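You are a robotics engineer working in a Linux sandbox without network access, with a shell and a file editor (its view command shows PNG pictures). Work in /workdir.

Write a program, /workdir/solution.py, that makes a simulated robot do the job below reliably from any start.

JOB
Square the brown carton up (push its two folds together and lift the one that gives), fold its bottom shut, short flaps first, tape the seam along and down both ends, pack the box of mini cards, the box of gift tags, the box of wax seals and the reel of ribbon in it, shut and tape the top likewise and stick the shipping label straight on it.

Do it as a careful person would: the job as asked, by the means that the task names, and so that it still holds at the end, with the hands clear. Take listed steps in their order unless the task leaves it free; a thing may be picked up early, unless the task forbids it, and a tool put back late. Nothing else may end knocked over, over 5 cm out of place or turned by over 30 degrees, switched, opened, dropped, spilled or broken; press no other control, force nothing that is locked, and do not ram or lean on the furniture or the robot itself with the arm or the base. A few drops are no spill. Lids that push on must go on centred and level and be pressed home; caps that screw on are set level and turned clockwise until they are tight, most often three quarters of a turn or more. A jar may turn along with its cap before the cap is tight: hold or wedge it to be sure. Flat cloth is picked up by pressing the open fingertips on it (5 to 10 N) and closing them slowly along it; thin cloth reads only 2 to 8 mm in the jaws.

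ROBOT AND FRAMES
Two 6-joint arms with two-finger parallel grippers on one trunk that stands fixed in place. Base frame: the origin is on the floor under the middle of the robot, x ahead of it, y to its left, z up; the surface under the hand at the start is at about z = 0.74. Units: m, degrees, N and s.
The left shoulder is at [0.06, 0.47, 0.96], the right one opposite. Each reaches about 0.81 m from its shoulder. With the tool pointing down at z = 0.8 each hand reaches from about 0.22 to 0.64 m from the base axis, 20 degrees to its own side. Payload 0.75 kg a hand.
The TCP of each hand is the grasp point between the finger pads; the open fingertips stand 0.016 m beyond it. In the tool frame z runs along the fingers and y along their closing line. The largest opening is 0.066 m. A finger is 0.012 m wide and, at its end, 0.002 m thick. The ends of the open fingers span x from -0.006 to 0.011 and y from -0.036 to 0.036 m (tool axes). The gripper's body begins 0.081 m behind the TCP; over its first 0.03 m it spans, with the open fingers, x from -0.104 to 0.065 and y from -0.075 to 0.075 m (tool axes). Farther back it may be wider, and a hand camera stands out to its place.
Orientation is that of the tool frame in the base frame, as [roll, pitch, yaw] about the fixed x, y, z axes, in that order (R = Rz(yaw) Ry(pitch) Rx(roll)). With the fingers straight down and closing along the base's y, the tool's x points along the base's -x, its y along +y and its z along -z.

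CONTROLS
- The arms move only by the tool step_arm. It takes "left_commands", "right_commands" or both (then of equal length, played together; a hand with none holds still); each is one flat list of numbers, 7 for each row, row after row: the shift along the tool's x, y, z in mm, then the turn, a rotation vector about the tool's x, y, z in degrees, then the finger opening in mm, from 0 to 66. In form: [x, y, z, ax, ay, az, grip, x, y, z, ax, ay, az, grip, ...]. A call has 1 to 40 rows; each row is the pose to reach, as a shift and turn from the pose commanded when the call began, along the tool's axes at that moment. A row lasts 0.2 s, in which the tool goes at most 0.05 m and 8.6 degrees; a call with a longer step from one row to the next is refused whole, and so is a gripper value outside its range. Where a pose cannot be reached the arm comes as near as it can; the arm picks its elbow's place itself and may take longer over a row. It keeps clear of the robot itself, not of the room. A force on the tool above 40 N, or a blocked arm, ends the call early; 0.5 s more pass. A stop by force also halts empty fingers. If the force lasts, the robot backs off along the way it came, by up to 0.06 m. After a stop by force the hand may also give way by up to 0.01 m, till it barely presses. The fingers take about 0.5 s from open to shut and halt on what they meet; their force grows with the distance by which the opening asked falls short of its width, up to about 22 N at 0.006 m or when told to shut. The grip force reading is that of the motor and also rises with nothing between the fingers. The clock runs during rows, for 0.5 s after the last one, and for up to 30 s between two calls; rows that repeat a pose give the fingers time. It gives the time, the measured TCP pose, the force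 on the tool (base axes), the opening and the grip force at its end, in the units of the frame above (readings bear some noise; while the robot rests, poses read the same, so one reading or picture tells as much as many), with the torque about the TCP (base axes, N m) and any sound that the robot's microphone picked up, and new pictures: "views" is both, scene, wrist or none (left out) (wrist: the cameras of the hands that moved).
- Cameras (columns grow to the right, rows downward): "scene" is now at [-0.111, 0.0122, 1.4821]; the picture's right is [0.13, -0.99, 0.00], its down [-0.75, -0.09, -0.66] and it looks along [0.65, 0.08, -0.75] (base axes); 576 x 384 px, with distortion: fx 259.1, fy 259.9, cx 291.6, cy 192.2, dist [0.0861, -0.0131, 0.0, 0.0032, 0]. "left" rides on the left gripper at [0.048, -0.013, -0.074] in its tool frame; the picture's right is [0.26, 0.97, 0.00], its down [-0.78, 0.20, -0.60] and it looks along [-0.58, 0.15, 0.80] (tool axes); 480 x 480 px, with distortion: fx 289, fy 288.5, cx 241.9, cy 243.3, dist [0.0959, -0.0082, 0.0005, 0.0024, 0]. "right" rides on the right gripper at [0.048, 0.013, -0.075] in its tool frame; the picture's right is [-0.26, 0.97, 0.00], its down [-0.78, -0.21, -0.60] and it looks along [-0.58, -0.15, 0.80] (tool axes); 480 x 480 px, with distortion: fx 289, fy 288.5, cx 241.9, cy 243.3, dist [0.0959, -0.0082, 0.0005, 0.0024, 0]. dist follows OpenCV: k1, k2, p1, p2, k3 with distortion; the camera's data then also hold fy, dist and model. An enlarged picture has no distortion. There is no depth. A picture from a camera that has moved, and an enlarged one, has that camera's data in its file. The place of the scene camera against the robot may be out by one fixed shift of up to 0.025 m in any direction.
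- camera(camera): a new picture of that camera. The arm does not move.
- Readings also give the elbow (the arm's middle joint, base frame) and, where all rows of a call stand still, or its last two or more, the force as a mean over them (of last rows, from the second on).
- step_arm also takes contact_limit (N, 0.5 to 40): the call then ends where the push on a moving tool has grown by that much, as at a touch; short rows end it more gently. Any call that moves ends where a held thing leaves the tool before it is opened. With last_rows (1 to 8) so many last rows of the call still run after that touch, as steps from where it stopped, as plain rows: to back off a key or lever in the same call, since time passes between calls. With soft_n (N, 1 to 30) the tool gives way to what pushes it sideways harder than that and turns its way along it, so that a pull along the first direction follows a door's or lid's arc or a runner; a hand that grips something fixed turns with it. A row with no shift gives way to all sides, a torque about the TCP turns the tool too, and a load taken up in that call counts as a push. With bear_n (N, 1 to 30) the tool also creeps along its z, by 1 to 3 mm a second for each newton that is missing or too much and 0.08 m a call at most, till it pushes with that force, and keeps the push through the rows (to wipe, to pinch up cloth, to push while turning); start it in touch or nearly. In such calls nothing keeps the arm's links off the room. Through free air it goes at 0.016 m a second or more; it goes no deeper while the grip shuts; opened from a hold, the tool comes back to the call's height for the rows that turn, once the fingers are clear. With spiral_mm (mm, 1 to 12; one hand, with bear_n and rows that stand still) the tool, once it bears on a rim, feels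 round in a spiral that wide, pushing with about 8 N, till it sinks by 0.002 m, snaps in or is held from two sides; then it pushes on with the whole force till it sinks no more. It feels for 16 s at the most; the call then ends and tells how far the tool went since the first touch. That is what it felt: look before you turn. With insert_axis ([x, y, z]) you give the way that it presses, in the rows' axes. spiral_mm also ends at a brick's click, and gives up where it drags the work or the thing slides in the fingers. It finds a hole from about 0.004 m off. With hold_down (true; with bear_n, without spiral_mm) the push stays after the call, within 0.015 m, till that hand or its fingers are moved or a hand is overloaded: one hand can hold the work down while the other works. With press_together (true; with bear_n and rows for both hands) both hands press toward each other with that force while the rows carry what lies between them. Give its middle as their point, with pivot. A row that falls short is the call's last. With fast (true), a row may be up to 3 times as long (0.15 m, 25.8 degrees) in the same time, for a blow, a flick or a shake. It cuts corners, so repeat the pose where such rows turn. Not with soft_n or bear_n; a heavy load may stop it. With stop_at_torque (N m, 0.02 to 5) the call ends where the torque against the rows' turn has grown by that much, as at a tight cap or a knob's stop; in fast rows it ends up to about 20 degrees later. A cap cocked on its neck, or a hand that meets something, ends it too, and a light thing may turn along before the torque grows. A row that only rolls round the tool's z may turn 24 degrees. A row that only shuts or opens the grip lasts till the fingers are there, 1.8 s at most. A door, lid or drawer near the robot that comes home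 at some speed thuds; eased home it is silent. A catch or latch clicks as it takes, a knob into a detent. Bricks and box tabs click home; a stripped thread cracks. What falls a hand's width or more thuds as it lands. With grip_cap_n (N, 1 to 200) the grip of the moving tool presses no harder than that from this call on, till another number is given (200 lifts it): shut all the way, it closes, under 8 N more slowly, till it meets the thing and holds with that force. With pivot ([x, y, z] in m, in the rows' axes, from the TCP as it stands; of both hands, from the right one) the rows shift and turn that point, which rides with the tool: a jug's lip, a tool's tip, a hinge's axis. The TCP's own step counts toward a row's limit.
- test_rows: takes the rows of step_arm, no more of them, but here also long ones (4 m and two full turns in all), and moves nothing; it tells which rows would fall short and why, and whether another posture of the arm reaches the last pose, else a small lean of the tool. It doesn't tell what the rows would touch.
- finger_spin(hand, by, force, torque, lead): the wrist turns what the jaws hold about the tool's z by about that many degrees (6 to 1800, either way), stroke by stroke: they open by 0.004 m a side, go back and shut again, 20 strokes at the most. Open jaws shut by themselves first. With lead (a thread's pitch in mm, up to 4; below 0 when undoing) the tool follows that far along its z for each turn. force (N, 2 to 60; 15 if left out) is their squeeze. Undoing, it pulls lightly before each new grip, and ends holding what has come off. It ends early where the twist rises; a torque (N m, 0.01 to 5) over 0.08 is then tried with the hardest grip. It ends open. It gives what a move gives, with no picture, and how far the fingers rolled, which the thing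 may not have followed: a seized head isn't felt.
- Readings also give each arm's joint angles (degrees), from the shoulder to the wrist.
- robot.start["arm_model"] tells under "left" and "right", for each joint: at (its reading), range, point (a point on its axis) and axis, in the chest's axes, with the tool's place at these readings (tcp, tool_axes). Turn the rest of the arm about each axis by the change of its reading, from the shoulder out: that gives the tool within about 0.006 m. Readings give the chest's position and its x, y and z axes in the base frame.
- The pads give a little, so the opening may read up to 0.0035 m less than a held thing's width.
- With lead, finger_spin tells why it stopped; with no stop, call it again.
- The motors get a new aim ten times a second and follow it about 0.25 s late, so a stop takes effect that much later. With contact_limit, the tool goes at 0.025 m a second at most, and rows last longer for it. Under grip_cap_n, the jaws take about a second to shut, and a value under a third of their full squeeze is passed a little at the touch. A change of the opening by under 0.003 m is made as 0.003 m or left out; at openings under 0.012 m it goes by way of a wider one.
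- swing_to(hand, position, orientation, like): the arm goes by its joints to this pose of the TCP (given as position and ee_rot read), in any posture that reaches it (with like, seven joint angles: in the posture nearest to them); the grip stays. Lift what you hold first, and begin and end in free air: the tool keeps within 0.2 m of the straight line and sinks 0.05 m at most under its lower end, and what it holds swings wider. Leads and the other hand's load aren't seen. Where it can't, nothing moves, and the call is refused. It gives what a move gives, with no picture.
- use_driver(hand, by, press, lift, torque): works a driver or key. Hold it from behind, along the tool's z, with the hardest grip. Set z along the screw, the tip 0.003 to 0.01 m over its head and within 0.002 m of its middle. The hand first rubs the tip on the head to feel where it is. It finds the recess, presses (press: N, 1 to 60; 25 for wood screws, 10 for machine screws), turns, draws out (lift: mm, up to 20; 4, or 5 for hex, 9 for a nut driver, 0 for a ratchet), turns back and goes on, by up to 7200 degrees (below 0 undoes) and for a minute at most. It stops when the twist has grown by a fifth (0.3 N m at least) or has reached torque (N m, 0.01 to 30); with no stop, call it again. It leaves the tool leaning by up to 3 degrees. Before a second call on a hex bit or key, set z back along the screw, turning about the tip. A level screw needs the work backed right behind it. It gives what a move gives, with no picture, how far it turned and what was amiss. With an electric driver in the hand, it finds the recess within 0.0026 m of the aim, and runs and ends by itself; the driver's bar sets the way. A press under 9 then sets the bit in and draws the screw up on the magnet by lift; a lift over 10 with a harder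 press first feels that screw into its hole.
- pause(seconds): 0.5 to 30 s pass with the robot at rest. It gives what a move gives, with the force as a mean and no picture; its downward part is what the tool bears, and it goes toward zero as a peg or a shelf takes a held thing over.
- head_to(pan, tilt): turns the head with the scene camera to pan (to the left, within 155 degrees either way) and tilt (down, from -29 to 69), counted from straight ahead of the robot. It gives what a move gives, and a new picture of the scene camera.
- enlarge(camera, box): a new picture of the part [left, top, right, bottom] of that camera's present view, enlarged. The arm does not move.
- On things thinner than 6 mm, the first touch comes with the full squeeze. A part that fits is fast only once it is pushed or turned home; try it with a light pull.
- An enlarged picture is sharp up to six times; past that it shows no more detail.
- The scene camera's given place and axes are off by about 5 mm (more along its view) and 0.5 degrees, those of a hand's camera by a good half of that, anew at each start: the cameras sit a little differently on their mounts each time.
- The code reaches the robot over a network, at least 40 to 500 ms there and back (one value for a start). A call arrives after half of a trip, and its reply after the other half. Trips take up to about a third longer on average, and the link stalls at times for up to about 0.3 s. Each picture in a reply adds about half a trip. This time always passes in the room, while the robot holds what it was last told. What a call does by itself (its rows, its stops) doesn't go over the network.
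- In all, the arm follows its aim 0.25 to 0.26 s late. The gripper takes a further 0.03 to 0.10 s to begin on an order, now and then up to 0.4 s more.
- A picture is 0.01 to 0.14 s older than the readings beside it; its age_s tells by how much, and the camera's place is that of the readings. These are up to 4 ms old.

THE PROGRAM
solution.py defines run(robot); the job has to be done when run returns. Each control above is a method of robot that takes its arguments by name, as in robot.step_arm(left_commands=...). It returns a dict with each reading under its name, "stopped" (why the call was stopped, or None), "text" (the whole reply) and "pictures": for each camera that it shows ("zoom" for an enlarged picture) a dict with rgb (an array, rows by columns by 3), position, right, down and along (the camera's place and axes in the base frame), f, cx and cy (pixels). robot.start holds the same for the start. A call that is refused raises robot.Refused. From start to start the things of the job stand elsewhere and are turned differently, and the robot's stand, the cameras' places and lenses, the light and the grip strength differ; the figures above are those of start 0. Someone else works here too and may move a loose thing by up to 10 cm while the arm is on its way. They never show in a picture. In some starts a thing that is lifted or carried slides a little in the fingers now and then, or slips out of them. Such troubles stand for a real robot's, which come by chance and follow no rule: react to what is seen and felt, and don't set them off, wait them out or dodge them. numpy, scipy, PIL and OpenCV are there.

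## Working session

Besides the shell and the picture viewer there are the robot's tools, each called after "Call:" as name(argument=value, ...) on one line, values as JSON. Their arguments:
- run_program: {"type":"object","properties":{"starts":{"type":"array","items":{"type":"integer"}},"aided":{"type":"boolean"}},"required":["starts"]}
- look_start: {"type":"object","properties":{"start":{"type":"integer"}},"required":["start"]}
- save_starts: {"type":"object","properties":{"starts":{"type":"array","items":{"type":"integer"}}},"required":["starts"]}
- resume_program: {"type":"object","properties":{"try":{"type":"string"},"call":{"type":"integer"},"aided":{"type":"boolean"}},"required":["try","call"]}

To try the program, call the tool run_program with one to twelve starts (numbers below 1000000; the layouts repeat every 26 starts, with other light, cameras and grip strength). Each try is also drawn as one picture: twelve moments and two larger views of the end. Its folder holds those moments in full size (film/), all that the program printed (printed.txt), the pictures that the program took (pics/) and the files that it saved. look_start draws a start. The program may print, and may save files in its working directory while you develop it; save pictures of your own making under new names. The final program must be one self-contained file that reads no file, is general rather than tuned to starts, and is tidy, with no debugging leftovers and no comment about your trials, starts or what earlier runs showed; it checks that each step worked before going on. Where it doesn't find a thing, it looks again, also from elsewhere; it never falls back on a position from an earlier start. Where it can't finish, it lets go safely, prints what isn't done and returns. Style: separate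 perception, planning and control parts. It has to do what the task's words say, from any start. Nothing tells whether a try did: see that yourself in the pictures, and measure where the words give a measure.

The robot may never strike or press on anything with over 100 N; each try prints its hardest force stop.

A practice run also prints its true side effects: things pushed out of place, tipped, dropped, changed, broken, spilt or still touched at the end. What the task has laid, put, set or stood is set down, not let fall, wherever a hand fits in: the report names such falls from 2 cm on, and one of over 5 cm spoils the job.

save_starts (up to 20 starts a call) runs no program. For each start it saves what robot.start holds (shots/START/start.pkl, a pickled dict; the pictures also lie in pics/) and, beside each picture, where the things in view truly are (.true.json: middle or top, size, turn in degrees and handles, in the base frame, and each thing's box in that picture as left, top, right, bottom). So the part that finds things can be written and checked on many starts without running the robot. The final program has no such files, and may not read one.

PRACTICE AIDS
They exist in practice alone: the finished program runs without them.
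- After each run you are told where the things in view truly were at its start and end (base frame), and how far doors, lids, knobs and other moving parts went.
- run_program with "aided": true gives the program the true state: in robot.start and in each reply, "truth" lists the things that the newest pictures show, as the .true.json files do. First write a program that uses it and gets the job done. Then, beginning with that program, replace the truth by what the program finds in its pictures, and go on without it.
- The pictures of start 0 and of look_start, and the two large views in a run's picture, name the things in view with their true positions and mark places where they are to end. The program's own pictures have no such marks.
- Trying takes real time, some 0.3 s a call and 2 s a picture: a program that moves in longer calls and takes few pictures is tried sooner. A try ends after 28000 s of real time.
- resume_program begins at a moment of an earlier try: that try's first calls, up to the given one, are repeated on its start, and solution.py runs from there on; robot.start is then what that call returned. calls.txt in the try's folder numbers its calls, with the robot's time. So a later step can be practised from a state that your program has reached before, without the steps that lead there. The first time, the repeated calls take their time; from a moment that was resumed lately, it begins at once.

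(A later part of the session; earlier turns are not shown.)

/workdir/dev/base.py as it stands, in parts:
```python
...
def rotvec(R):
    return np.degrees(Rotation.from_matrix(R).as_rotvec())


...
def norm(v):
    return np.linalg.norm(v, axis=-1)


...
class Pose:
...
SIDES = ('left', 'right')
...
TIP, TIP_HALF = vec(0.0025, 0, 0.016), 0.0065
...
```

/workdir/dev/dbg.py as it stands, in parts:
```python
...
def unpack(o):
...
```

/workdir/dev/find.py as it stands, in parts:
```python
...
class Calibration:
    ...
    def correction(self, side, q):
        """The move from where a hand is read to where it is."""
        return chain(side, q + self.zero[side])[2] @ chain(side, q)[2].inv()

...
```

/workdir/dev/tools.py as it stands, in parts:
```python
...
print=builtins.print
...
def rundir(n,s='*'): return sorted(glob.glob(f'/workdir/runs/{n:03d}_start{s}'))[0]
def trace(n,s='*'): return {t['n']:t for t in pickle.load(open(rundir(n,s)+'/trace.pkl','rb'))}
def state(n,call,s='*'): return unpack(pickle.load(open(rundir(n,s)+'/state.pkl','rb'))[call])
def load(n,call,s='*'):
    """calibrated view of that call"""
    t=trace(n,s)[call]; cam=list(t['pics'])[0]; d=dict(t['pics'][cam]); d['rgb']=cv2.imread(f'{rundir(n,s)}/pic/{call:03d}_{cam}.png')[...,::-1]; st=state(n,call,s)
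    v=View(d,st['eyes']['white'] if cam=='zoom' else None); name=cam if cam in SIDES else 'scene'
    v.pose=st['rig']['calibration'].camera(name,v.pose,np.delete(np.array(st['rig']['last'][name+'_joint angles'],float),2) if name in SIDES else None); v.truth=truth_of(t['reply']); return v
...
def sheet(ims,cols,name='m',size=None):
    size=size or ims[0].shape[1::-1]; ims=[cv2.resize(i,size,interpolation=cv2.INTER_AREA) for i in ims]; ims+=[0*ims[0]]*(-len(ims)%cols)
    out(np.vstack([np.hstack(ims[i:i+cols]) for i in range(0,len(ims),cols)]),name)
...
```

View /workdir/out/m.png

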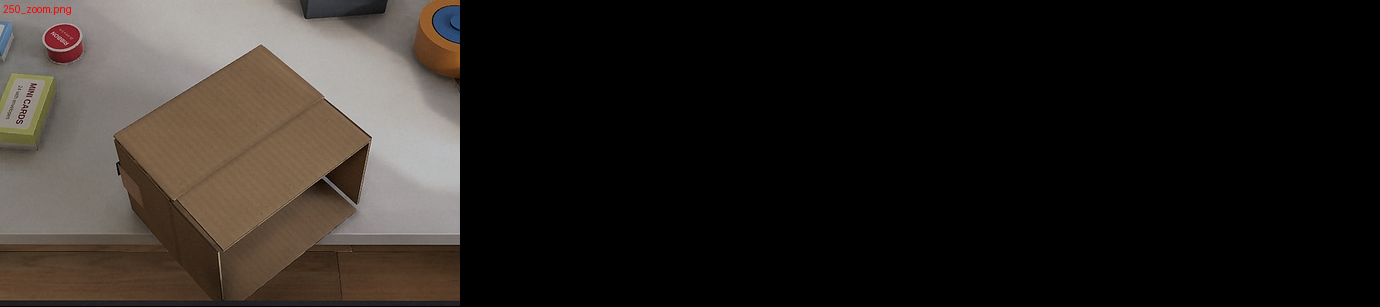

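```bash
cd /workdir; cat dev/tools.py | head -50; sed -n 230,252p runs/089_start36/calls.txt | cut -c1-150; ls runs/089_start36/film
```

```text
import sys,json,pickle,glob
exec(''.join(open('/workdir/dev/'+f+'.py').read() for f in ('base','camera','shapes','find','plan','motion','eyes','world','job','dbg')))
print=builtins.print
def load_png(path):
    d=json.load(open(path[:-4]+'.json')); d['rgb']=cv2.imread(path)[...,::-1]; return View(d)
def rundir(n,s='*'): return sorted(glob.glob(f'/workdir/runs/{n:03d}_start{s}'))[0]
def trace(n,s='*'): return {t['n']:t for t in pickle.load(open(rundir(n,s)+'/trace.pkl','rb'))}
def state(n,call,s='*'): return unpack(pickle.load(open(rundir(n,s)+'/state.pkl','rb'))[call])
def load(n,call,s='*'):
    """calibrated view of that call"""
    t=trace(n,s)[call]; cam=list(t['pics'])[0]; d=dict(t['pics'][cam]); d['rgb']=cv2.imread(f'{rundir(n,s)}/pic/{call:03d}_{cam}.png')[...,::-1]; st=state(n,call,s)
    v=View(d,st['eyes']['white'] if cam=='zoom' else None); name=cam if cam in SIDES else 'scene'
    v.pose=st['rig']['calibration'].camera(name,v.pose,np.delete(np.array(st['rig']['last'][name+'_joint angles'],float),2) if name in SIDES else None); v.truth=truth_of(t['reply']); return v
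def rectify(v,O,ex,ey,xr,yr,res=0.0004,grid=0.01):
    xs=np.arange(xr[0],xr[1],res); ys=np.arange(yr[1],yr[0],-res)
    P=O+xs[None,:,None]*ex+ys[:,None,None]*ey
    uv=v.project(P).astype(np.float32)
    im=cv2.remap(np.ascontiguousarray(v.rgb),uv[...,0],uv[...,1],cv2.INTER_CUBIC)
    if grid:
        for gx in np.arange(np.ceil(xr[0]/grid),xr[1]/grid):
            for gy in np.arange(np.ceil(yr[0]/grid),yr[1]/grid):
                u,w=int(round((gx*grid-xr[0])/res)),int(round((yr[1]-gy*grid)/res))
                big=gx%5==0 and gy%5==0
                cv2.circle(im,(u,w),2 if big else 0,(255,0,0) if big else (0,255,0),-1)
                if big: cv2.putText(im,f'{int(gx)},{int(gy)}',(u+2,w-2),0,0.35,(255,0,0))
    return im
def out(im,name='m'): cv2.imwrite(f'/workdir/out/{name}.png',np.ascontiguousarray(im[...,::-1]))
def draw(v,faces,im=None,col=(0,255,0),reach=0.004,k=1):
    im=np.ascontiguousarray(v.rgb).copy() if im is None else im
    if k!=1 and im.shape==v.rgb.shape: im=cv2.resize(im,None,fx=k,fy=k,interpolation=cv2.INTER_CUBIC)
    use,n,px,w,sc=match_edges(v,faces,reach); P=v.project(rim(faces)[0][use])
    for a,b,ww in zip(P,px,w):
        cv2.circle(im,tuple(np.round((a+.5)*k*4-2).astype(int)),5,col if ww>0.2 else (255,0,0),-1,cv2.LINE_AA,2)
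    return im
def dots(v,pts,im=None,col=(0,255,0)):
    im=np.ascontiguousarray(v.rgb).copy() if im is None else im
    for a in v.project(np.reshape(pts,(-1,3))): cv2.circle(im,tuple(np.round(a*4).clip(-1e5,1e5).astype(int)),5,col,-1,cv2.LINE_AA,2)
    return im
def sheet(ims,cols,name='m',size=None):
    size=size or ims[0].shape[1::-1]; ims=[cv2.resize(i,size,interpolation=cv2.INTER_AREA) for i in ims]; ims+=[0*ims[0]]*(-len(ims)%cols)
    out(np.vstack([np.hstack(ims[i:i+cols]) for i in range(0,len(ims),cols)]),name)
def layout(s):
    T={}
    for f in glob.glob(f'/workdir/shots/{s}/pics/*.true.json'): T.update({x['name']:x for x in json.load(open(f))['things']})
    return T
230 499.7 s enlarge
231 502.8 s swing_to
232 504.2 s pause
233 504.6 s camera
234 507.3 s swing_to
235 507.9 s enlarge
236 512.1 s swing_to
237 513.7 s step_arm
238 518.7 s swing_to
239 520.2 s step_arm
240 521.4 s step_arm
241 522.5 s step_arm
242 524.5 s step_arm
243 533.8 s step_arm
244 541.1 s step_arm
245 542.9 s step_arm
246 544.9 s step_arm
247 547.2 s step_arm
248 550.9 s swing_to
249 555.9 s swing_to
250 556.3 s enlarge
00_0s.png
01_23s.png
02_57s.png
03_85s.png
04_103s.png
05_132s.png
06_177s.png
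07_226s.png
08_285s.png
09_357s.png
10_480s.png
11_557s.png
```

```bash
cd /workdir; sed -n '/def turn_over/,/def spread/p' old/dev_087/job.py; sed -n '/^def turning_over/,/^def spread/p' old/dev_087/plan.py | head -30; cat > /tmp/a.py <<'E'
exec(open('/workdir/dev/tools.py').read())
for s in (36,37,41,42,44,38,43,45):
    L=open(rundir(89,s)+'/log.txt').read(); n=int(L.split('=== turn from call ')[1].split()[0]); T=trace(89,s); S=pickle.load(open(rundir(89,s)+'/state.pkl','rb'))
    ks=[k for k in range(n,n+18) if k in T and T[k]['name']=='step_arm' and len(T[k]['args'].get('left_commands',[]))==280]
    k=ks[0]; print('start',s, 'gripN', max(t['reply'].get('right_gripper_force',0) for t in T.values()))
    for j in (k-2,k-1,k,k+1,k+2):
        st=unpack(S[j]); r=T[j]['reply']; c=st['rig']['calibration']; o=''
        tips={}
        for h in SIDES:
            q=np.delete(np.array(r[h+'_joint angles']),2); R=c.correction(h,q)@Pose(r[h+'_position'],Rotation.from_euler('xyz',r[h+'_ee_rot'],degrees=True).as_matrix())
            tips[h]=R@TIP; g=st['rig']['arm'][h].goal
            o+=f' {h[0]} err {np.round(1000*(R@TIP-g@TIP)).astype(int)} re {norm(rotvec(R.R@g.R.T)):.0f} F {np.round(r[h+"_force"]).astype(int)} q345 {q[3:].round().astype(int)}'
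        print(' ',j,f'span {1000*norm(tips["left"]-tips["right"]):.0f}',o)
E
python3 /tmp/a.py
```

```text
    def turn_over(self):
        """Takes the carton between the hands by its short walls, turns it over and sets it down."""
        rig = self.rig
        poses = turning_over(vec(*self.rim.p[:2], yaw_of(self.rim)), PACKING_SITE)
        ways = {s: [turning_pose(pose, s, -0.012) for pose in poses] for s in SIDES}
        for s in SIDES:
            rig.swing(s, turning_pose(poses[0], s, 0.04).shifted(0.1 * Z), *ways[s])
            rig.go({s: turning_pose(poses[0], s, 0.015)}, grip=66 * (s == 'right'))
        rig.settle(*SIDES)
        rig.go({s: ways[s][0] for s in SIDES}, speed=0.03)
        rig.go({s: ways[s][1:-1] for s in SIDES}, speed=0.07, spin=25)
        rig.go({s: ways[s][-1] for s in SIDES}, speed=0.04)
        rig.go({s: turning_pose(poses[-1], s, 0.02) for s in SIDES}, speed=0.04)
        rig.go({s: turning_pose(poses[-1], s, 0.04).shifted(0.15 * Z) for s in SIDES})
        self.park()
        self.upright = True
        self.rim = self.rim_at(PACKING_SITE)
        self.see_standing((0, 0, 0, 0), 4)

    def spread_flaps(self):
def turning_over(start, site):
    """The carton's poses from standing upside down to standing upright on the site, turned about a line through its short walls."""
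    aside = vec(0.375, -0.01, -82)
    steps = [(start, 0, 0.1085), (start, 0, 0.135), (aside, 0, 0.14)] \
        + [(aside, angle, np.interp(angle, (0, 40, 100, 180), (0.14, 0.155, 0.145, 0.095))) for angle in range(10, 181, 10)] \
        + [(site, 180, 0.09), (site, 180, 0.064)]
    return [Pose(vec(*place[:2], TABLE + height), rot(Z, place[2]) @ rot(X, 180 - angle)) @ Pose(-AXLE) for place, angle, height in steps]


def turning_pose(carton, side, gap):
    """The left fingertip as a pivot on one short wall, or both right fingertips on the other, turning with the carton."""
    point = carton @ (AXLE + SIGN[side] * (LONG / 2 + CARD + gap) * X)
    if side == 'left':
        R = pointing(44, yaw_of(carton) - 36)
        return tip_at(point + TIP_HALF * R[:, 0], R)
    lean = 40 * carton.R[2, 2]
    return tip_at(point + TIP_HALF * abs(sin(lean)) * carton.R[:, 0], carton.R @ tool_axes(vec(-cos(lean), 0, -sin(lean)), x=-Z))


def spread_pose(rim, side, long, angle, gap=0.005, radius=0.05):
start 36 gripN 25.5
  241 span 245  l err [ 0  1 -1] re 0 F [ 7 -9 -6] q345 [-78 -19  58] r err [1 0 0] re 0 F [ 5  2 -7] q345 [-134  -92 -117]
  242 span 213  l err [-6  4 -6] re 1 F [-16  18   7] q345 [-84 -19  64] r err [ 10 -13   1] re 1 F [30  4 -5] q345 [-134  -88 -118]
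  243 span 211  l err [ 3 13 -9] re 1 F [ 1 10  7] q345 [-125  -63   67] r err [  9 -10  -2] re 1 F [ 13 -10 -14] q345 [-69 -78 -56]
  244 span 213  l err [-5  6 -8] re 1 F [ 6 -5 -9] q345 [-79 -26  50] r err [ 11 -11   1] re 1 F [-14 -15   3] q345 [-130  -78   63]
  245 span 213  l err [-5  6 -7] re 1 F [-5  5  8] q345 [-69 -26  40] r err [  9 -12   1] re 1 F [-10 -16   5] q345 [-130  -76   61]
start 37 gripN 25.6
  346 span 243  l err [1 1 1] re 0 F [ 2 -1 -8] q345 [-79 -21  62] r err [-2  0 -3] re 1 F [21  9 -5] q345 [-135  -93 -121]
  347 span 212  l err [-7  2 -1] re 1 F [-15  19   7] q345 [-87 -21  70] r err [  8 -13  -6] re 2 F [28  3 -5] q345 [-135  -89 -121]
  348 span 209  l err [ 4 11 -3] re 2 F [ 1 13  6] q345 [-130  -67   73] r err [ 10 -11  -6] re 2 F [ 11 -10 -14] q345 [-70 -79 -58]
  349 span 212  l err [-5  4 -4] re 1 F [ 6 -5 -9] q345 [-84 -29  56] r err [ 10 -12  -6] re 2 F [-12 -16   2] q345 [-131  -78   60]
  350 span 212  l err [-5  4 -2] re 1 F [-3  6  7] q345 [-76 -29  47] r err [  9 -13  -4] re 2 F [-10 -15   6] q345 [-131  -78   58]
start 41 gripN 33.7
  242 span 244  l err [ 0  1 -1] re 0 F [ 4 -4 -8] q345 [-86 -25  66] r err [0 1 0] re 0 F [ 0  0 -8] q345 [-134  -87 -122]
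  243 span 213  l err [-5  4 -3] re 1 F [-17  21   7] q345 [-93 -26  72] r err [ 12 -11  -1] re 2 F [29  1 -5] q345 [-133  -83 -122]
  244 span 210  l err [ 3 13 -6] re 2 F [ 0 13  6] q345 [-128  -67   72] r err [12 -9 -2] re 2 F [ 12  -9 -14] q345 [-67 -77 -56]
  245 span 212  l err [-5  6 -7] re 2 F [  7  -5 -10] q345 [-83 -30  56] r err [12 -9  0] re 2 F [-14 -16   3] q345 [-130  -77   60]
  246 span 213  l err [-5  6 -3] re 1 F [-6  7  7] q345 [-74 -30  47] r err [12 -9  1] re 2 F [ 6 -6  4] q345 [-130  -76   58]
start 42 gripN 33.7
  249 span 242  l err [ 1 -1  2] re 1 F [ 2 -3 -7] q345 [-85 -24  60] r err [1 1 1] re 0 F [ 0 -1 -5] q345 [-136  -84 -119]
  250 span 211  l err [-6  3 -3] re 1 F [-14  19   8] q345 [-92 -24  68] r err [  9 -11  -1] re 1 F [25  2 -5] q345 [-136  -81 -118]
  251 span 208  l err [ 1 11 -7] re 2 F [ 2 10  6] q345 [-128  -66   68] r err [ 8 -9 -3] re 2 F [ 11  -9 -14] q345 [-70 -74 -53]
  252 span 210  l err [-6  4 -8] re 1 F [ 7 -4 -9] q345 [-83 -28  53] r err [10 -9  0] re 2 F [-12 -15   2] q345 [-134  -76   64]
  253 span 211  l err [-5  4 -4] re 1 F [-3  4  7] q345 [-74 -28  43] r err [  9 -10   1] re 1 F [ -2 -10   5] q345 [-134  -75   63]
start 44 gripN 25.6
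  270 span 243  l err [0 0 1] re 0 F [-1  0 -7] q345 [-81 -22  62] r err [0 1 1] re 0 F [ 8  2 -7] q345 [-130  -87 -121]
  271 span 215  l err [-7  1 -4] re 1 F [-17  23   8] q345 [-87 -22  68] r err [ 14 -14   0] re 2 F [17 -6 -6] q345 [-130  -84 -121]
  272 span 212  l err [ 4 13 -7] re 1 F [ 2 14  7] q345 [-128  -65   71] r err [ 14 -11  -3] re 2 F [ 12 -15 -14] q345 [-63 -76 -55]
  273 span 214  l err [-7  3 -6] re 1 F [  6  -1 -10] q345 [-82 -28  55] r err [ 15 -10   1] re 2 F [-11 -16   4] q345 [-128  -78   62]
  274 span 214  l err [-5  4 -3] re 1 F [-5  6  8] q345 [-74 -28  46] r err [ 14 -12   1] re 2 F [ -4 -13   6] q345 [-127  -77   60]
start 38 gripN 23.9
  254 span 245  l err [-1  2 -1] re 0 F [ 6 -6 -8] q345 [-86 -24  63] r err [ 0  0 -2] re 0 F [ 0 -1 -8] q345 [-130  -88 -126]
  255 span 213  l err [-7  4 -4] re 1 F [-15  19   7] q345 [-91 -24  68] r err [ 11 -12  -2] re 1 F [26  1 -6] q345 [-129  -85 -126]
  256 span 210  l err [-1 13 -7] re 2 F [-5 13  4] q345 [-130  -66   70] r err [10 -9 -4] re 1 F [ 12 -10 -15] q345 [-63 -78 -59]
  257 span 213  l err [-6  5 -7] re 1 F [ 5 -3 -8] q345 [-84 -28  54] r err [11 -9  1] re 2 F [-13 -14   4] q345 [-126  -79   57]
  258 span 213  l err [-6  7 -5] re 1 F [-5  8  8] q345 [-75 -29  44] r err [ 10 -10   0] re 1 F [ 1 -7  5] q345 [-126  -78   55]
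start 43 gripN 24.5
  299 span 244  l err [ 0  0 -1] re 0 F [ 4 -4 -8] q345 [-79 -24  58] r err [0 1 0] re 0 F [19  9 -6] q345 [-131  -86 -122]
  300 span 215  l err [-6  4 -5] re 1 F [-16  20   8] q345 [-85 -24  64] r err [ 11 -14   1] re 1 F [26 -1 -5] q345 [-130  -83 -122]
  301 span 213  l err [ 1 14 -8] re 2 F [-2 13  6] q345 [-125  -66   68] r err [  9 -11  -1] re 2 F [ 12 -12 -13] q345 [-65 -77 -56]
  302 span 215  l err [ -6   6 -10] re 2 F [  6  -3 -11] q345 [-79 -28  51] r err [ 11 -11   1] re 2 F [-11 -14   3] q345 [-128  -79   60]
  303 span 214  l err [-8  6 -6] re 1 F [-6  6  9] q345 [-70 -29  42] r err [ 10 -11   2] re 1 F [ 0 -9  5] q345 [-128  -78   58]
start 45 gripN 21.6
  267 span 243  l err [-1  0 -1] re 0 F [ 2 -4 -8] q345 [-81 -20  59] r err [0 2 0] re 0 F [-2 -1 -8] q345 [-138  -89 -118]
  268 span 211  l err [-7  4 -6] re 1 F [-17  18   7] q345 [-87 -20  64] r err [10 -9  0] re 1 F [28  3 -5] q345 [-138  -86 -118]
  269 span 209  l err [ 1 12 -8] re 2 F [ 0 11  6] q345 [-126  -63   66] r err [12 -9 -2] re 2 F [ 14  -9 -16] q345 [-71 -78 -52]
  270 span 212  l err [-4  5 -7] re 1 F [ 6 -4 -8] q345 [-80 -25  49] r err [13 -9  3] re 2 F [-12 -16   3] q345 [-135  -79   65]
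  271 span 211  l err [-5  5 -5] re 1 F [-2  4  8] q345 [-71 -26  39] r err [12 -8  4] re 2 F [ 4 -8  5] q345 [-134  -77   63]
```

```bash
cd /workdir; for s in 39 40; do echo "== $s"; sed -n '/=== short/,$p' runs/089_start$s/log.txt | grep -v pliers | sed 's/np.float64//g' | cut -c1-220; done; for s in 36 37 41 42 44 38 43 45; do echo "== $s"; sed -n '/=== short /,/=== tape /p' runs/089_start$s/log.txt | grep -v pliers | tail -3 | head -2| sed 's/np.float64//g' | cut -c1-220; done
```

```text
== 39
=== short from call 160 t=287.3
#161 standing [0.3546, -0.0362] [-51.5, 89.8, 0.1, 0.3, 1.4, 1.2] 0.86  TRUE 0.3523 -0.039 -51.5 89.5
#171 standing [0.3526, -0.0349] [-51.2, 91.0, -0.2, 47.7, -0.7, 44.8] 0.86 [(0.86), (0.66)] TRUE 0.3506 -0.0383 -51.5 89.2 lb=46.7 rb=46.3
#182 standing [0.3451, -0.0243] [-50.4, 91.8, -0.3, 47.6, -0.7, 40.0] 0.83 [(0.8), (0.83)] TRUE 0.3429 -0.0277 -51.1 88.3 lb=90.6 rb=46.0
#182 TROUBLE a short flap does not stay down ['<lambda>:1624', 'crease:1594']
#194 standing [0.3414, -0.0182] [-50.1, 91.4, -0.4, 47.5, -0.7, 39.6] 0.8 [(0.78), (0.8)] TRUE 0.3393 -0.0219 -50.7 88.8 lb=93.1 rb=45.9
#194 TROUBLE a short flap does not stay down ['<lambda>:1624', 'crease:1594']
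#206 standing [0.3327, -0.0084] [-50.0, 91.7, -0.4, 47.5, -0.6, 39.2] 0.82 [(0.79), (0.82)] TRUE 0.3311 -0.0116 -50.3 88.6 lb=96.6 rb=45.9
FAILED Trouble('a short flap does not stay down') ['run:1624', 'persist:1322', '<lambda>:1624', 'crease:1594']
wall 658 s, sim 357.8 calls 206
== 40
=== short from call 147 t=341.9
#148 standing [0.3589, -0.0402] [-50.9, 90.5, 0.2, 1.3, 1.8, -0.2] 0.86  TRUE 0.3537 -0.0392 -50.7 89.5
#159 standing [0.3595, -0.0443] [-48.7, 92.3, -0.3, 45.5, 1.0, 44.6] 0.84 [(0.84), (0.63)] TRUE 0.355 -0.0423 -48.7 88.3 lb=47.1 rb=46.4
  #165 step_arm stopped=stopped in row 2 (left hand): the held thing left the tool; the commanded pose is now the  []
#172 standing [0.3589, -0.0435] [-45.7, 93.7, -0.4, 45.0, 0.4, 45.7] 0.79 [(0.74), (0.79)] TRUE 0.356 -0.0421 -46.2 87.1 rb=46.1
#172 TROUBLE a short flap does not stay down ['<lambda>:1624', 'crease:1594']
#184 standing [0.3504, -0.0361] [-42.8, 93.6, -0.4, 44.9, 0.4, 45.7] 0.81 [(0.74), (0.81)] TRUE 0.3473 -0.0342 -43.0 87.1 rb=46.0
#184 TROUBLE a short flap does not stay down ['<lambda>:1624', 'crease:1594']
  #190 step_arm stopped=stopped in row 2 (left hand): the held thing left the tool; the commanded pose is now the  []
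#196 standing [0.3526, -0.0358] [-40.1, 93.7, -0.5, 44.8, 0.4, 45.5] 0.78 [(0.73), (0.78)] TRUE 0.3501 -0.034 -40.5 87.1 rb=45.9
FAILED Trouble('a short flap does not stay down') ['run:1624', 'persist:1322', '<lambda>:1624', 'crease:1594']
wall 705 s, sim 437.2 calls 196
== 36
  #159 step_arm stopped=stopped in row 2 (right hand): the held thing left the tool; the commanded pose is now the []
#165 standing [0.3715, -0.0401] [-45.2, 92.7, 0.8, 92.4, -1.6, 94.9] 0.75 [(0.75), (0.67)] TRUE 0.3666 -0.0416 -45.4 88.0 rb=94.9
== 37
  #260 step_arm stopped=stopped in row 2 (right hand): the held thing left the tool; the commanded pose is now the []
#267 standing [0.3601, -0.0399] [-46.4, 92.1, 0.1, 90.7, 0.5, 95.7] 0.81 [(0.81), (0.7)] TRUE 0.3604 -0.0425 -46.6 88.2 rb=91.5
== 41
#152 standing [0.3588, -0.0382] [-48.9, 92.2, 1.1, 51.3, -0.3, 93.4] 0.8 [(0.8), (0.77)] TRUE 0.3593 -0.0419 -50.3 88.3 rb=48.5
#164 standing [0.3633, -0.047] [-48.3, 90.9, 1.2, 89.8, -0.4, 95.4] 0.81 [(0.81), (0.72)] TRUE 0.3637 -0.0509 -49.5 89.6 rb=89.8
== 42
  #163 step_arm stopped=stopped in row 2 (right hand): the held thing left the tool; the commanded pose is now the []
#169 standing [0.363, -0.0408] [-49.3, 92.1, 1.3, 90.0, -1.9, 83.7] 0.7 [(0.7), (0.61)] TRUE 0.3529 -0.0474 -49.5 88.0 rb=91.9
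== 44
  #184 step_arm stopped=stopped in row 2 (right hand): the held thing left the tool; the commanded pose is now the []
#190 standing [0.3576, -0.0392] [-46.7, 91.9, 0.4, 88.9, 0.3, 94.4] 0.84 [(0.84), (0.73)] TRUE 0.3558 -0.0379 -47.0 88.2 rb=90.7
== 38
  #164 step_arm stopped=stopped in row 2 (right hand): the held thing left the tool; the commanded pose is now the []
#170 standing [0.3598, -0.0439] [-47.8, 91.6, 0.8, 90.6, -0.1, 95.3] 0.84 [(0.84), (0.77)] TRUE 0.3627 -0.043 -48.7 88.7 rb=92.0
== 43
  #210 step_arm stopped=stopped in row 2 (right hand): the held thing left the tool; the commanded pose is now the []
#217 standing [0.3547, -0.0348] [-48.1, 91.8, -0.3, 87.6, 0.7, 93.1] 0.84 [(0.84), (0.75)] TRUE 0.3552 -0.0355 -48.7 88.1 lb=89.5 rb=89.3
== 45
  #183 step_arm stopped=stopped in row 2 (right hand): the held thing left the tool; the commanded pose is now the []
#189 standing [0.3622, -0.0445] [-47.3, 91.3, 0.6, 89.8, -1.5, 97.5] 0.8 [(0.8), (0.71)] TRUE 0.3585 -0.0456 -47.0 88.5 rb=91.2
```

```bash
cd /workdir; for s in 38 43 45; do echo "== $s"; sed -n '/=== pack/,$p' runs/089_start$s/log.txt | grep -v -E "pliers|width|goods" | sed 's/np.float64//g; s/TRUE n o   t r u t h//' | cut -c1-250; done
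```

```text
== 38
=== pack from call 286 t=506.3
#287 standing [0.3352, -0.0059] [-55.5, 87.5, -52.2, -27.8, -56.9, -33.1] 0.69  
#296 hand box of mini cards left (0, 2, 0) 0.94 [4.6, -4.1, 0.0] 0.0
#309 standing [0.3354, -0.0059] [-55.5, 87.4, -51.8, -27.5, -57.0, -33.1] 0.7  
#318 hand box of gift tags left (180, 2, 0) 0.88 [1.9, -3.4, 0.0] 0.0
#334 standing [0.3316, -0.0] [-55.4, 87.4, -51.8, -27.4, -57.0, -33.1] 0.69  
#342 hand box of wax seals left (0, -4, 0) 0.85 [0.6, -3.4, 0.0] -1.0
#359 standing [0.3315, -0.0] [-55.5, 87.4, -52.0, -27.5, -57.0, -33.1] 0.68  
#367 hand reel of ribbon left (330, 14, 0) 0.81 [-0.8, -5.4, 0.0] 0.0
#382 standing [0.3315, -0.0] [-55.5, 87.4, -52.1, -27.5, -57.0, -33.1] 0.67  
 in rim: cards [-22.3, -2.3, 23.0] yaw 89 tilt 5; tags [44.1, 0.6, 20.0] yaw 89 tilt 0; seals [-3.7, 37.1, 53.0] yaw 89 tilt 5; ribbon [-3.5, -29.8, 52.0] yaw -30 tilt 5;
=== short2 from call 382 t=646.9
#383 standing [0.3315, 0.0] [-55.5, 87.4, -52.1, -27.5, -57.0, -33.1] 0.68  
#393 standing [0.3304, 0.002] [-54.5, 88.1, -53.3, 48.2, -50.5, 45.5] 0.73 [(0.73), (0.42)] 
  #400 step_arm stopped=stopped in row 2 (left hand): the held thing left the tool; the commanded pose is now the  []
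#407 standing [0.3288, 0.001] [-55.4, 88.0, -54.4, 48.0, -49.9, 89.2] 0.65 [(0.65), (0.64)] 
#419 standing [0.3303, -0.0] [-56.3, 87.2, -54.7, 86.1, -49.6, 89.8] 0.8 [(0.8), (0.69)] 
=== tape2 from call 419 t=702.8
#420 standing [0.3301, -0.0002] [-56.4, 87.0, -55.0, 84.6, -49.4, 90.2] 0.8 [(0.8), (0.54), (0.6)] 
#428 standing [0.3466, 0.0132] [-57.0, 89.1, 85.8, 92.0, 84.9, 92.0] 0.57  TRUE 0.3535 0.0133 -58.1 88.2 bb=90.0 bt=66.5 fb=90.0 ft=82.4 lt=89.4 rt=88.9
#437 standing [0.3677, 0.0266] [-57.6, 89.6, 89.7, 92.0, 90.1, 92.0] 0.75  TRUE 0.3747 0.0267 -59.3 88.2 bb=90.0 bt=90.3 fb=90.0 ft=85.0 lb=89.7 lt=90.0 rb=89.7 rt=90.0
gun 0.93 [0.4662, -0.4253] 13.5
#450 grip 0.63 [35.239  -0.0925 -0.005 ]
#452 grip 0.64 [42.5399 -0.0919 -0.0064]
#454 grip 0.56 [42.6448 -0.0938 -0.0058]
  !! #455 right beyond reach by 0.050
  !! #456 right beyond reach by 0.013
  #456 step_arm stopped=stopped in row 1 (right hand): the force on the tool passed its limit at 40 N (the reading []
  !! #457 right beyond reach by 0.038
  #457 step_arm stopped=stopped in row 3 (right hand): the force on the tool passed its limit at 40 N (the reading []
#457 TROUBLE an arm was stopped: stopped in row 3 (right hand): the force on the tool passed its limit at 40 N (the readings are from after the stop) ['seal:1740', 'put_gun:1670', 'go:1145']
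  #458 step_arm stopped=stopped in row 1 (right hand): the force on the tool changed by as much as was asked; the  []
#463 standing [0.3813, 0.035] [-61.6, 89.5, 44.3, 91.6, 48.4, 91.9] 0.74 [(0.58), (0.74), (0.57)] TRUE 0.3883 0.0356 -63.0 88.2 lt=88.1
#470 standing [0.3876, 0.0341] [-63.9, 90.1, 85.0, 92.0, 83.7, 92.0] 0.31  TRUE 0.3918 0.0386 -63.9 88.2 bb=90.0 bt=66.3 fb=90.0 ft=89.6 lt=89.7 rb=89.7 rt=89.6
#470 TROUBLE the carton does not stand as it should ['seal:1731', 'fold_long_flaps:1607', 'see_standing:1255']
#475 standing [0.3886, 0.0415] [-65.4, 89.3, 45.5, 92.0, 48.2, 92.0] 0.61 [(0.61), (0.61), (0.54)] TRUE 0.3951 0.0411 -67.0 88.2 lt=89.1
#482 standing [0.3915, 0.0423] [-66.2, 87.9, 85.2, 92.0, 83.8, 92.0] 0.32  TRUE 0.3973 0.0425 -66.5 88.2 bb=90.0 bt=67.5 fb=90.0 ft=89.9 lt=89.7 rb=89.7 rt=89.7
#482 TROUBLE the carton does not stand as it should ['seal:1731', 'fold_long_flaps:1607', 'see_standing:1255']
#487 standing [0.3918, 0.0428] [-65.8, 89.1, 89.2, 92.0, 89.7, 92.0] 0.55 [(0.54), (0.54), (0.55)] TRUE 0.3971 0.0431 -67.0 88.2 lt=89.2
#495 standing [0.3938, 0.0451] [-66.6, 88.0, 85.6, 92.0, 83.8, 92.0] 0.34  TRUE 0.3991 0.0461 -67.0 88.2 bb=90.0 bt=68.2 fb=90.0 ft=90.1 lt=89.8 rb=89.7 rt=89.8
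FAILED Trouble('the carton does not stand as it should') ['run:1749', 'persist:1322', 'seal:1731', 'fold_long_flaps:1607', 'see_standing:1255']
wall 1449 s, sim 833.5 calls 499
== 43
=== pack from call 332 t=595.9
#333 standing [0.3423, 0.0006] [-55.0, 87.4, -52.9, -28.4, -57.5, -31.5] 0.73  
#340 hand box of mini cards left (0, 2, 0) 0.95 [1.3, -2.8, 0.0] -1.0
#353 standing [0.3423, 0.0006] [-55.0, 87.3, -52.7, -28.3, -57.6, -31.5] 0.74  
#361 hand box of gift tags left (0, 8, 0) 0.91 [1.3, -2.1, 0.0] 0.0
#376 standing [0.3385, 0.0061] [-55.0, 87.2, -52.7, -28.1, -57.5, -31.6] 0.75  TRUE 0.3407 0.006 -54.7 87.2 bt=-55.0 lt=-30.1 rt=-33.0
#383 hand box of wax seals left (0, 8, 0) 0.85 [-0.1, -2.1, 0.0] 0.0
#398 standing [0.3386, 0.0063] [-55.0, 87.2, -52.7, -28.2, -57.5, -31.6] 0.75  TRUE 0.3407 0.006 -54.7 87.2 bt=-55.0 lt=-30.1 rt=-33.0
#406 hand reel of ribbon left (330, 2, 0) 0.74 [0.6, -2.1, 0.0] 0.0
#420 standing [0.3387, 0.0063] [-55.0, 87.2, -52.8, -28.1, -57.6, -31.7] 0.74  TRUE 0.3407 0.006 -54.7 87.2 bt=-55.0 lt=-30.1 rt=-33.0
 in rim: cards [-22.7, -3.2, 23.0] yaw -90 tilt 5; tags [45.1, -0.6, 20.0] yaw 89 tilt 0; seals [-4.8, 29.4, 53.0] yaw -90 tilt 5; ribbon [-3.7, -33.6, 52.0] yaw 41 tilt 5;
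=== short2 from call 420 t=725.5
#421 standing [0.3387, 0.0063] [-55.0, 87.2, -52.8, -28.2, -57.5, -31.6] 0.74  TRUE 0.3407 0.006 -54.7 87.2 bt=-55.0 lt=-30.1 rt=-33.0
#432 standing [0.3372, 0.0079] [-54.0, 88.0, -53.5, 45.9, -56.9, 45.4] 0.76 [(0.76), (0.47)] TRUE 0.3407 0.006 -54.7 87.2 bt=-55.0 lt=47.6
#444 standing [0.3339, 0.0115] [-54.9, 87.6, -54.3, 45.9, -57.5, 87.5] 0.72 [(0.72), (0.66)] TRUE 0.3373 0.0094 -55.2 87.2 bt=-54.9 ft=-53.7 lt=86.6
#457 standing [0.3355, 0.0102] [-56.3, 86.8, -54.3, 87.3, -58.2, 87.3] 0.82 [(0.82), (0.68)] TRUE 0.3384 0.0097 -56.5 87.2 bt=-54.8 lt=86.4
=== tape2 from call 457 t=781.4
#458 standing [0.3353, 0.0101] [-56.5, 86.7, -54.0, 86.0, -57.9, 87.4] 0.81 [(0.81), (0.48), (0.57)] TRUE 0.3384 0.0097 -56.5 87.2 bt=-54.8 lt=86.4
#466 standing [0.3361, 0.0119] [-55.4, 88.7, 84.6, 92.0, 85.4, 92.0] 0.57  TRUE 0.3399 0.0103 -56.5 87.8 bb=90.0 bt=90.3 fb=90.0 ft=85.9 lt=90.0 rt=90.0
#474 standing [0.3362, 0.0117] [-55.4, 88.8, 89.5, 92.0, 90.3, 92.0] 0.79  TRUE 0.3399 0.0103 -56.5 87.8 bb=90.0 bt=90.4 fb=90.0 ft=90.3 lt=90.3 rb=89.7 rt=90.1
gun 0.94 [0.4446, -0.4312] -6.1
#487 grip 0.67 [36.9945 -0.0917 -0.0095]
#489 grip 0.68 [42.4947 -0.0916 -0.01  ]
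#491 grip 0.64 [43.0641 -0.0926 -0.009 ]
  !! #492 right beyond reach by 0.020
  #492 step_arm stopped=stopped in row 20 (right hand): the force on the tool passed its limit at 40 N (the readin []
  !! #493 right beyond reach by 0.030
  #493 step_arm stopped=stopped in row 7 (right hand): the force on the tool passed its limit at 40 N (the reading []
#493 TROUBLE an arm was stopped: stopped in row 7 (right hand): the force on the tool passed its limit at 40 N (the readings are from after the stop) ['seal:1740', 'put_gun:1670', 'go:1145']
  #494 step_arm stopped=stopped in row 2 (right hand): the force on the tool changed by as much as was asked; the  []
  #496 swing_to stopped=None ['heard: thud, thud']
#499 standing [0.3406, 0.0061] [-56.0, 88.7, 45.9, 91.2, 46.5, 92.0] 0.83 [(0.69), (0.83), (0.69)] TRUE 0.3443 0.0048 -56.0 87.8 lt=88.5
#507 standing [0.3411, 0.0061] [-55.6, 88.5, 85.1, 92.0, 85.2, 92.0] 0.6  TRUE 0.3439 0.0053 -56.5 87.8 bb=90.0 bt=90.3 fb=90.0 ft=89.0 lt=90.0 rb=89.7 rt=90.0
#515 standing [0.341, 0.006] [-55.5, 88.8, 89.5, 92.0, 90.4, 92.0] 0.83  TRUE 0.3439 0.0053 -56.5 87.8 bb=90.0 bt=90.4 fb=90.0 ft=90.3 lt=90.4 rb=89.7 rt=90.2
gun 0.0 [0.7825, -0.6156] 0.0
#517 TROUBLE the tape gun is not to be seen ['seal:1732', 'pick_gun:1635', 'see_gun:1263']
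#520 standing [0.3403, 0.0059] [-55.9, 88.7, 46.2, 91.4, 46.5, 92.0] 0.86 [(0.69), (0.86), (0.69)] TRUE 0.3443 0.0038 -56.0 87.8 lt=88.5
#528 standing [0.3408, 0.0059] [-55.6, 88.6, 85.0, 92.0, 85.3, 92.0] 0.58  TRUE 0.3439 0.0043 -56.5 87.8 bb=90.0 bt=90.3 fb=90.0 ft=89.1 lt=90.0 rb=89.7 rt=90.0
#535 standing [0.3408, 0.0058] [-55.5, 88.8, 89.5, 92.0, 90.4, 92.0] 0.82  TRUE 0.3439 0.0043 -56.5 87.8 bb=90.0 bt=90.4 fb=90.0 ft=90.2 lt=90.3 rb=89.7 rt=90.1
gun 0.0 [0.7891, -0.5302] 0.0
#537 TROUBLE the tape gun is not to be seen ['seal:1732', 'pick_gun:1635', 'see_gun:1263']
#540 standing [0.3408, 0.0078] [-55.7, 88.7, 46.3, 91.4, 46.7, 92.0] 0.85 [(0.68), (0.85), (0.69)] TRUE 0.3453 0.0068 -56.0 87.8 lt=88.5
#548 standing [0.3414, 0.0077] [-55.5, 88.4, 84.9, 92.0, 85.2, 92.0] 0.58  TRUE 0.3443 0.0068 -56.0 87.8 bb=90.0 bt=90.3 fb=90.0 ft=88.5 lt=90.0 rb=89.7 rt=90.0
#557 standing [0.3414, 0.0076] [-55.3, 88.8, 89.5, 92.0, 90.4, 92.0] 0.83  TRUE 0.3443 0.0068 -56.0 87.8 bb=90.0 bt=90.4 fb=90.0 ft=90.3 lt=90.3 rb=89.7 rt=90.1
gun 0.0 [0.8184, -0.5322] 0.0
FAILED Trouble('the tape gun is not to be seen') ['run:1749', 'persist:1322', 'seal:1732', 'pick_gun:1635', 'see_gun:1263']
wall 1585 s, sim 939.7 calls 561
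== 45
=== pack from call 300 t=595.3
#301 standing [0.3269, -0.0087] [-54.5, 87.9, -55.4, -31.8, -51.9, -33.7] 0.78  
#308 hand box of mini cards left (0, 14, 0) 0.95 [-1.4, -6.1, 0.0] 1.0
#322 standing [0.3274, -0.0093] [-54.6, 88.0, -56.0, -30.1, -52.7, -34.3] 0.76  
#330 hand box of gift tags left (0, 2, 0) 0.88 [-2.8, -6.7, 0.0] 1.0
#343 standing [0.3242, -0.0041] [-54.1, 87.9, -56.2, -29.1, -52.6, -34.4] 0.74  
#350 hand box of wax seals left (0, 20, 0) 0.85 [-6.8, -7.4, 0.0] 0.0
#365 standing [0.3239, -0.0044] [-54.2, 87.9, -56.3, -28.7, -52.4, -34.5] 0.72  
#373 hand reel of ribbon left (330, 2, 0) 0.78 [-4.8, -6.1, 0.0] 0.0
#388 standing [0.3239, -0.0044] [-54.2, 87.9, -56.2, -28.6, -52.4, -34.5] 0.71  
 in rim: cards [-29.0, -3.7, 23.0] yaw -90 tilt 6; tags [42.2, -5.7, 20.0] yaw 89 tilt 0; seals [-6.1, 31.6, 53.0] yaw -90 tilt 6; ribbon [-6.3, -42.2, 52.0] yaw 64 tilt 6;
=== short2 from call 388 t=741.2
#389 standing [0.324, -0.0044] [-54.2, 87.9, -56.0, -28.7, -52.4, -34.5] 0.71  
#400 standing [0.3229, -0.0027] [-53.7, 88.1, -52.8, 46.6, -51.8, 44.9] 0.73 [(0.73), (0.43)] 
  #407 step_arm stopped=stopped in row 2 (left hand): the held thing left the tool; the commanded pose is now the  []
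#413 standing [0.3228, -0.0061] [-54.3, 88.0, -51.9, 46.4, -52.0, 90.8] 0.63 [(0.63), (0.64)] 
  #420 step_arm stopped=stopped in row 2 (right hand): the held thing left the tool; the commanded pose is now the []
  #422 step_arm stopped=stopped in row 2 (right hand): the held thing left the tool; the commanded pose is now the []
#428 standing [0.3218, -0.0008] [-54.1, 87.1, -53.1, 83.8, -52.3, 90.5] 0.75 [(0.75), (0.66)] 
=== tape2 from call 428 t=807.9
#429 standing [0.3217, -0.001] [-54.3, 87.0, -53.9, 82.2, -52.0, 90.5] 0.75 [(0.75), (0.39), (0.54)] 
#436 standing [0.3538, 0.0189] [-57.7, 89.6, 85.6, 92.0, 85.4, 92.0] 0.54  TRUE 0.357 0.0171 -59.8 87.2 bb=90.0 bt=-13.8 fb=90.0 ft=84.1 lb=89.7 lt=91.0 rt=89.0
#444 standing [0.3644, 0.0209] [-58.8, 90.2, 89.9, 92.0, 89.9, 92.0] 0.22  TRUE 0.412 0.0488 -61.4 87.2 bb=89.9 bt=-39.9 fb=89.9 ft=83.7 lt=91.0 rb=89.7 rt=89.0
#444 TROUBLE the carton does not stand as it should ['seal:1731', 'fold_long_flaps:1617', 'see_standing:1255']
#447 standing [0.3597, 0.0294] [-60.0, 90.6, 87.4, 92.0, 85.8, 92.0] 0.29 [(0.29), (0.23), (0.23)] TRUE 0.4075 0.0545 -62.0 87.2 lt=91.0
#447 TROUBLE the carton does not stand as it should ['seal:1730', 'see_standing:1255']
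#448 standing [0.3597, 0.0294] [-60.0, 90.6, 87.3, 92.0, 85.8, 92.0] 0.29 [(0.29), (0.21), (0.23)] TRUE 0.4075 0.0545 -62.0 87.2 lt=91.0
#448 TROUBLE the carton does not stand as it should ['seal:1730', 'see_standing:1255']
#449 standing [0.3597, 0.0294] [-60.1, 90.6, 87.3, 92.0, 85.7, 92.0] 0.29 [(0.29), (0.21), (0.24)] TRUE 0.4075 0.0545 -62.0 87.2 lt=91.0
FAILED Trouble('the carton does not stand as it should') ['run:1749', 'persist:1322', 'seal:1730', 'see_standing:1255']
wall 1413 s, sim 845.4 calls 449
```

```bash
cd /workdir; python3 - <<'E'
exec(open('/workdir/dev/tools.py').read())
ims=[cv2.imread(f'{rundir(89,s)}/pic/{c:03d}_zoom.png')[...,::-1] for s,c in ((45,388),(45,429),(45,436),(45,444),(38,420),(38,428),(38,437),(43,466),(43,474))]
sheet(ims,3,size=(540,360))
E
```

```text
(no output)
```

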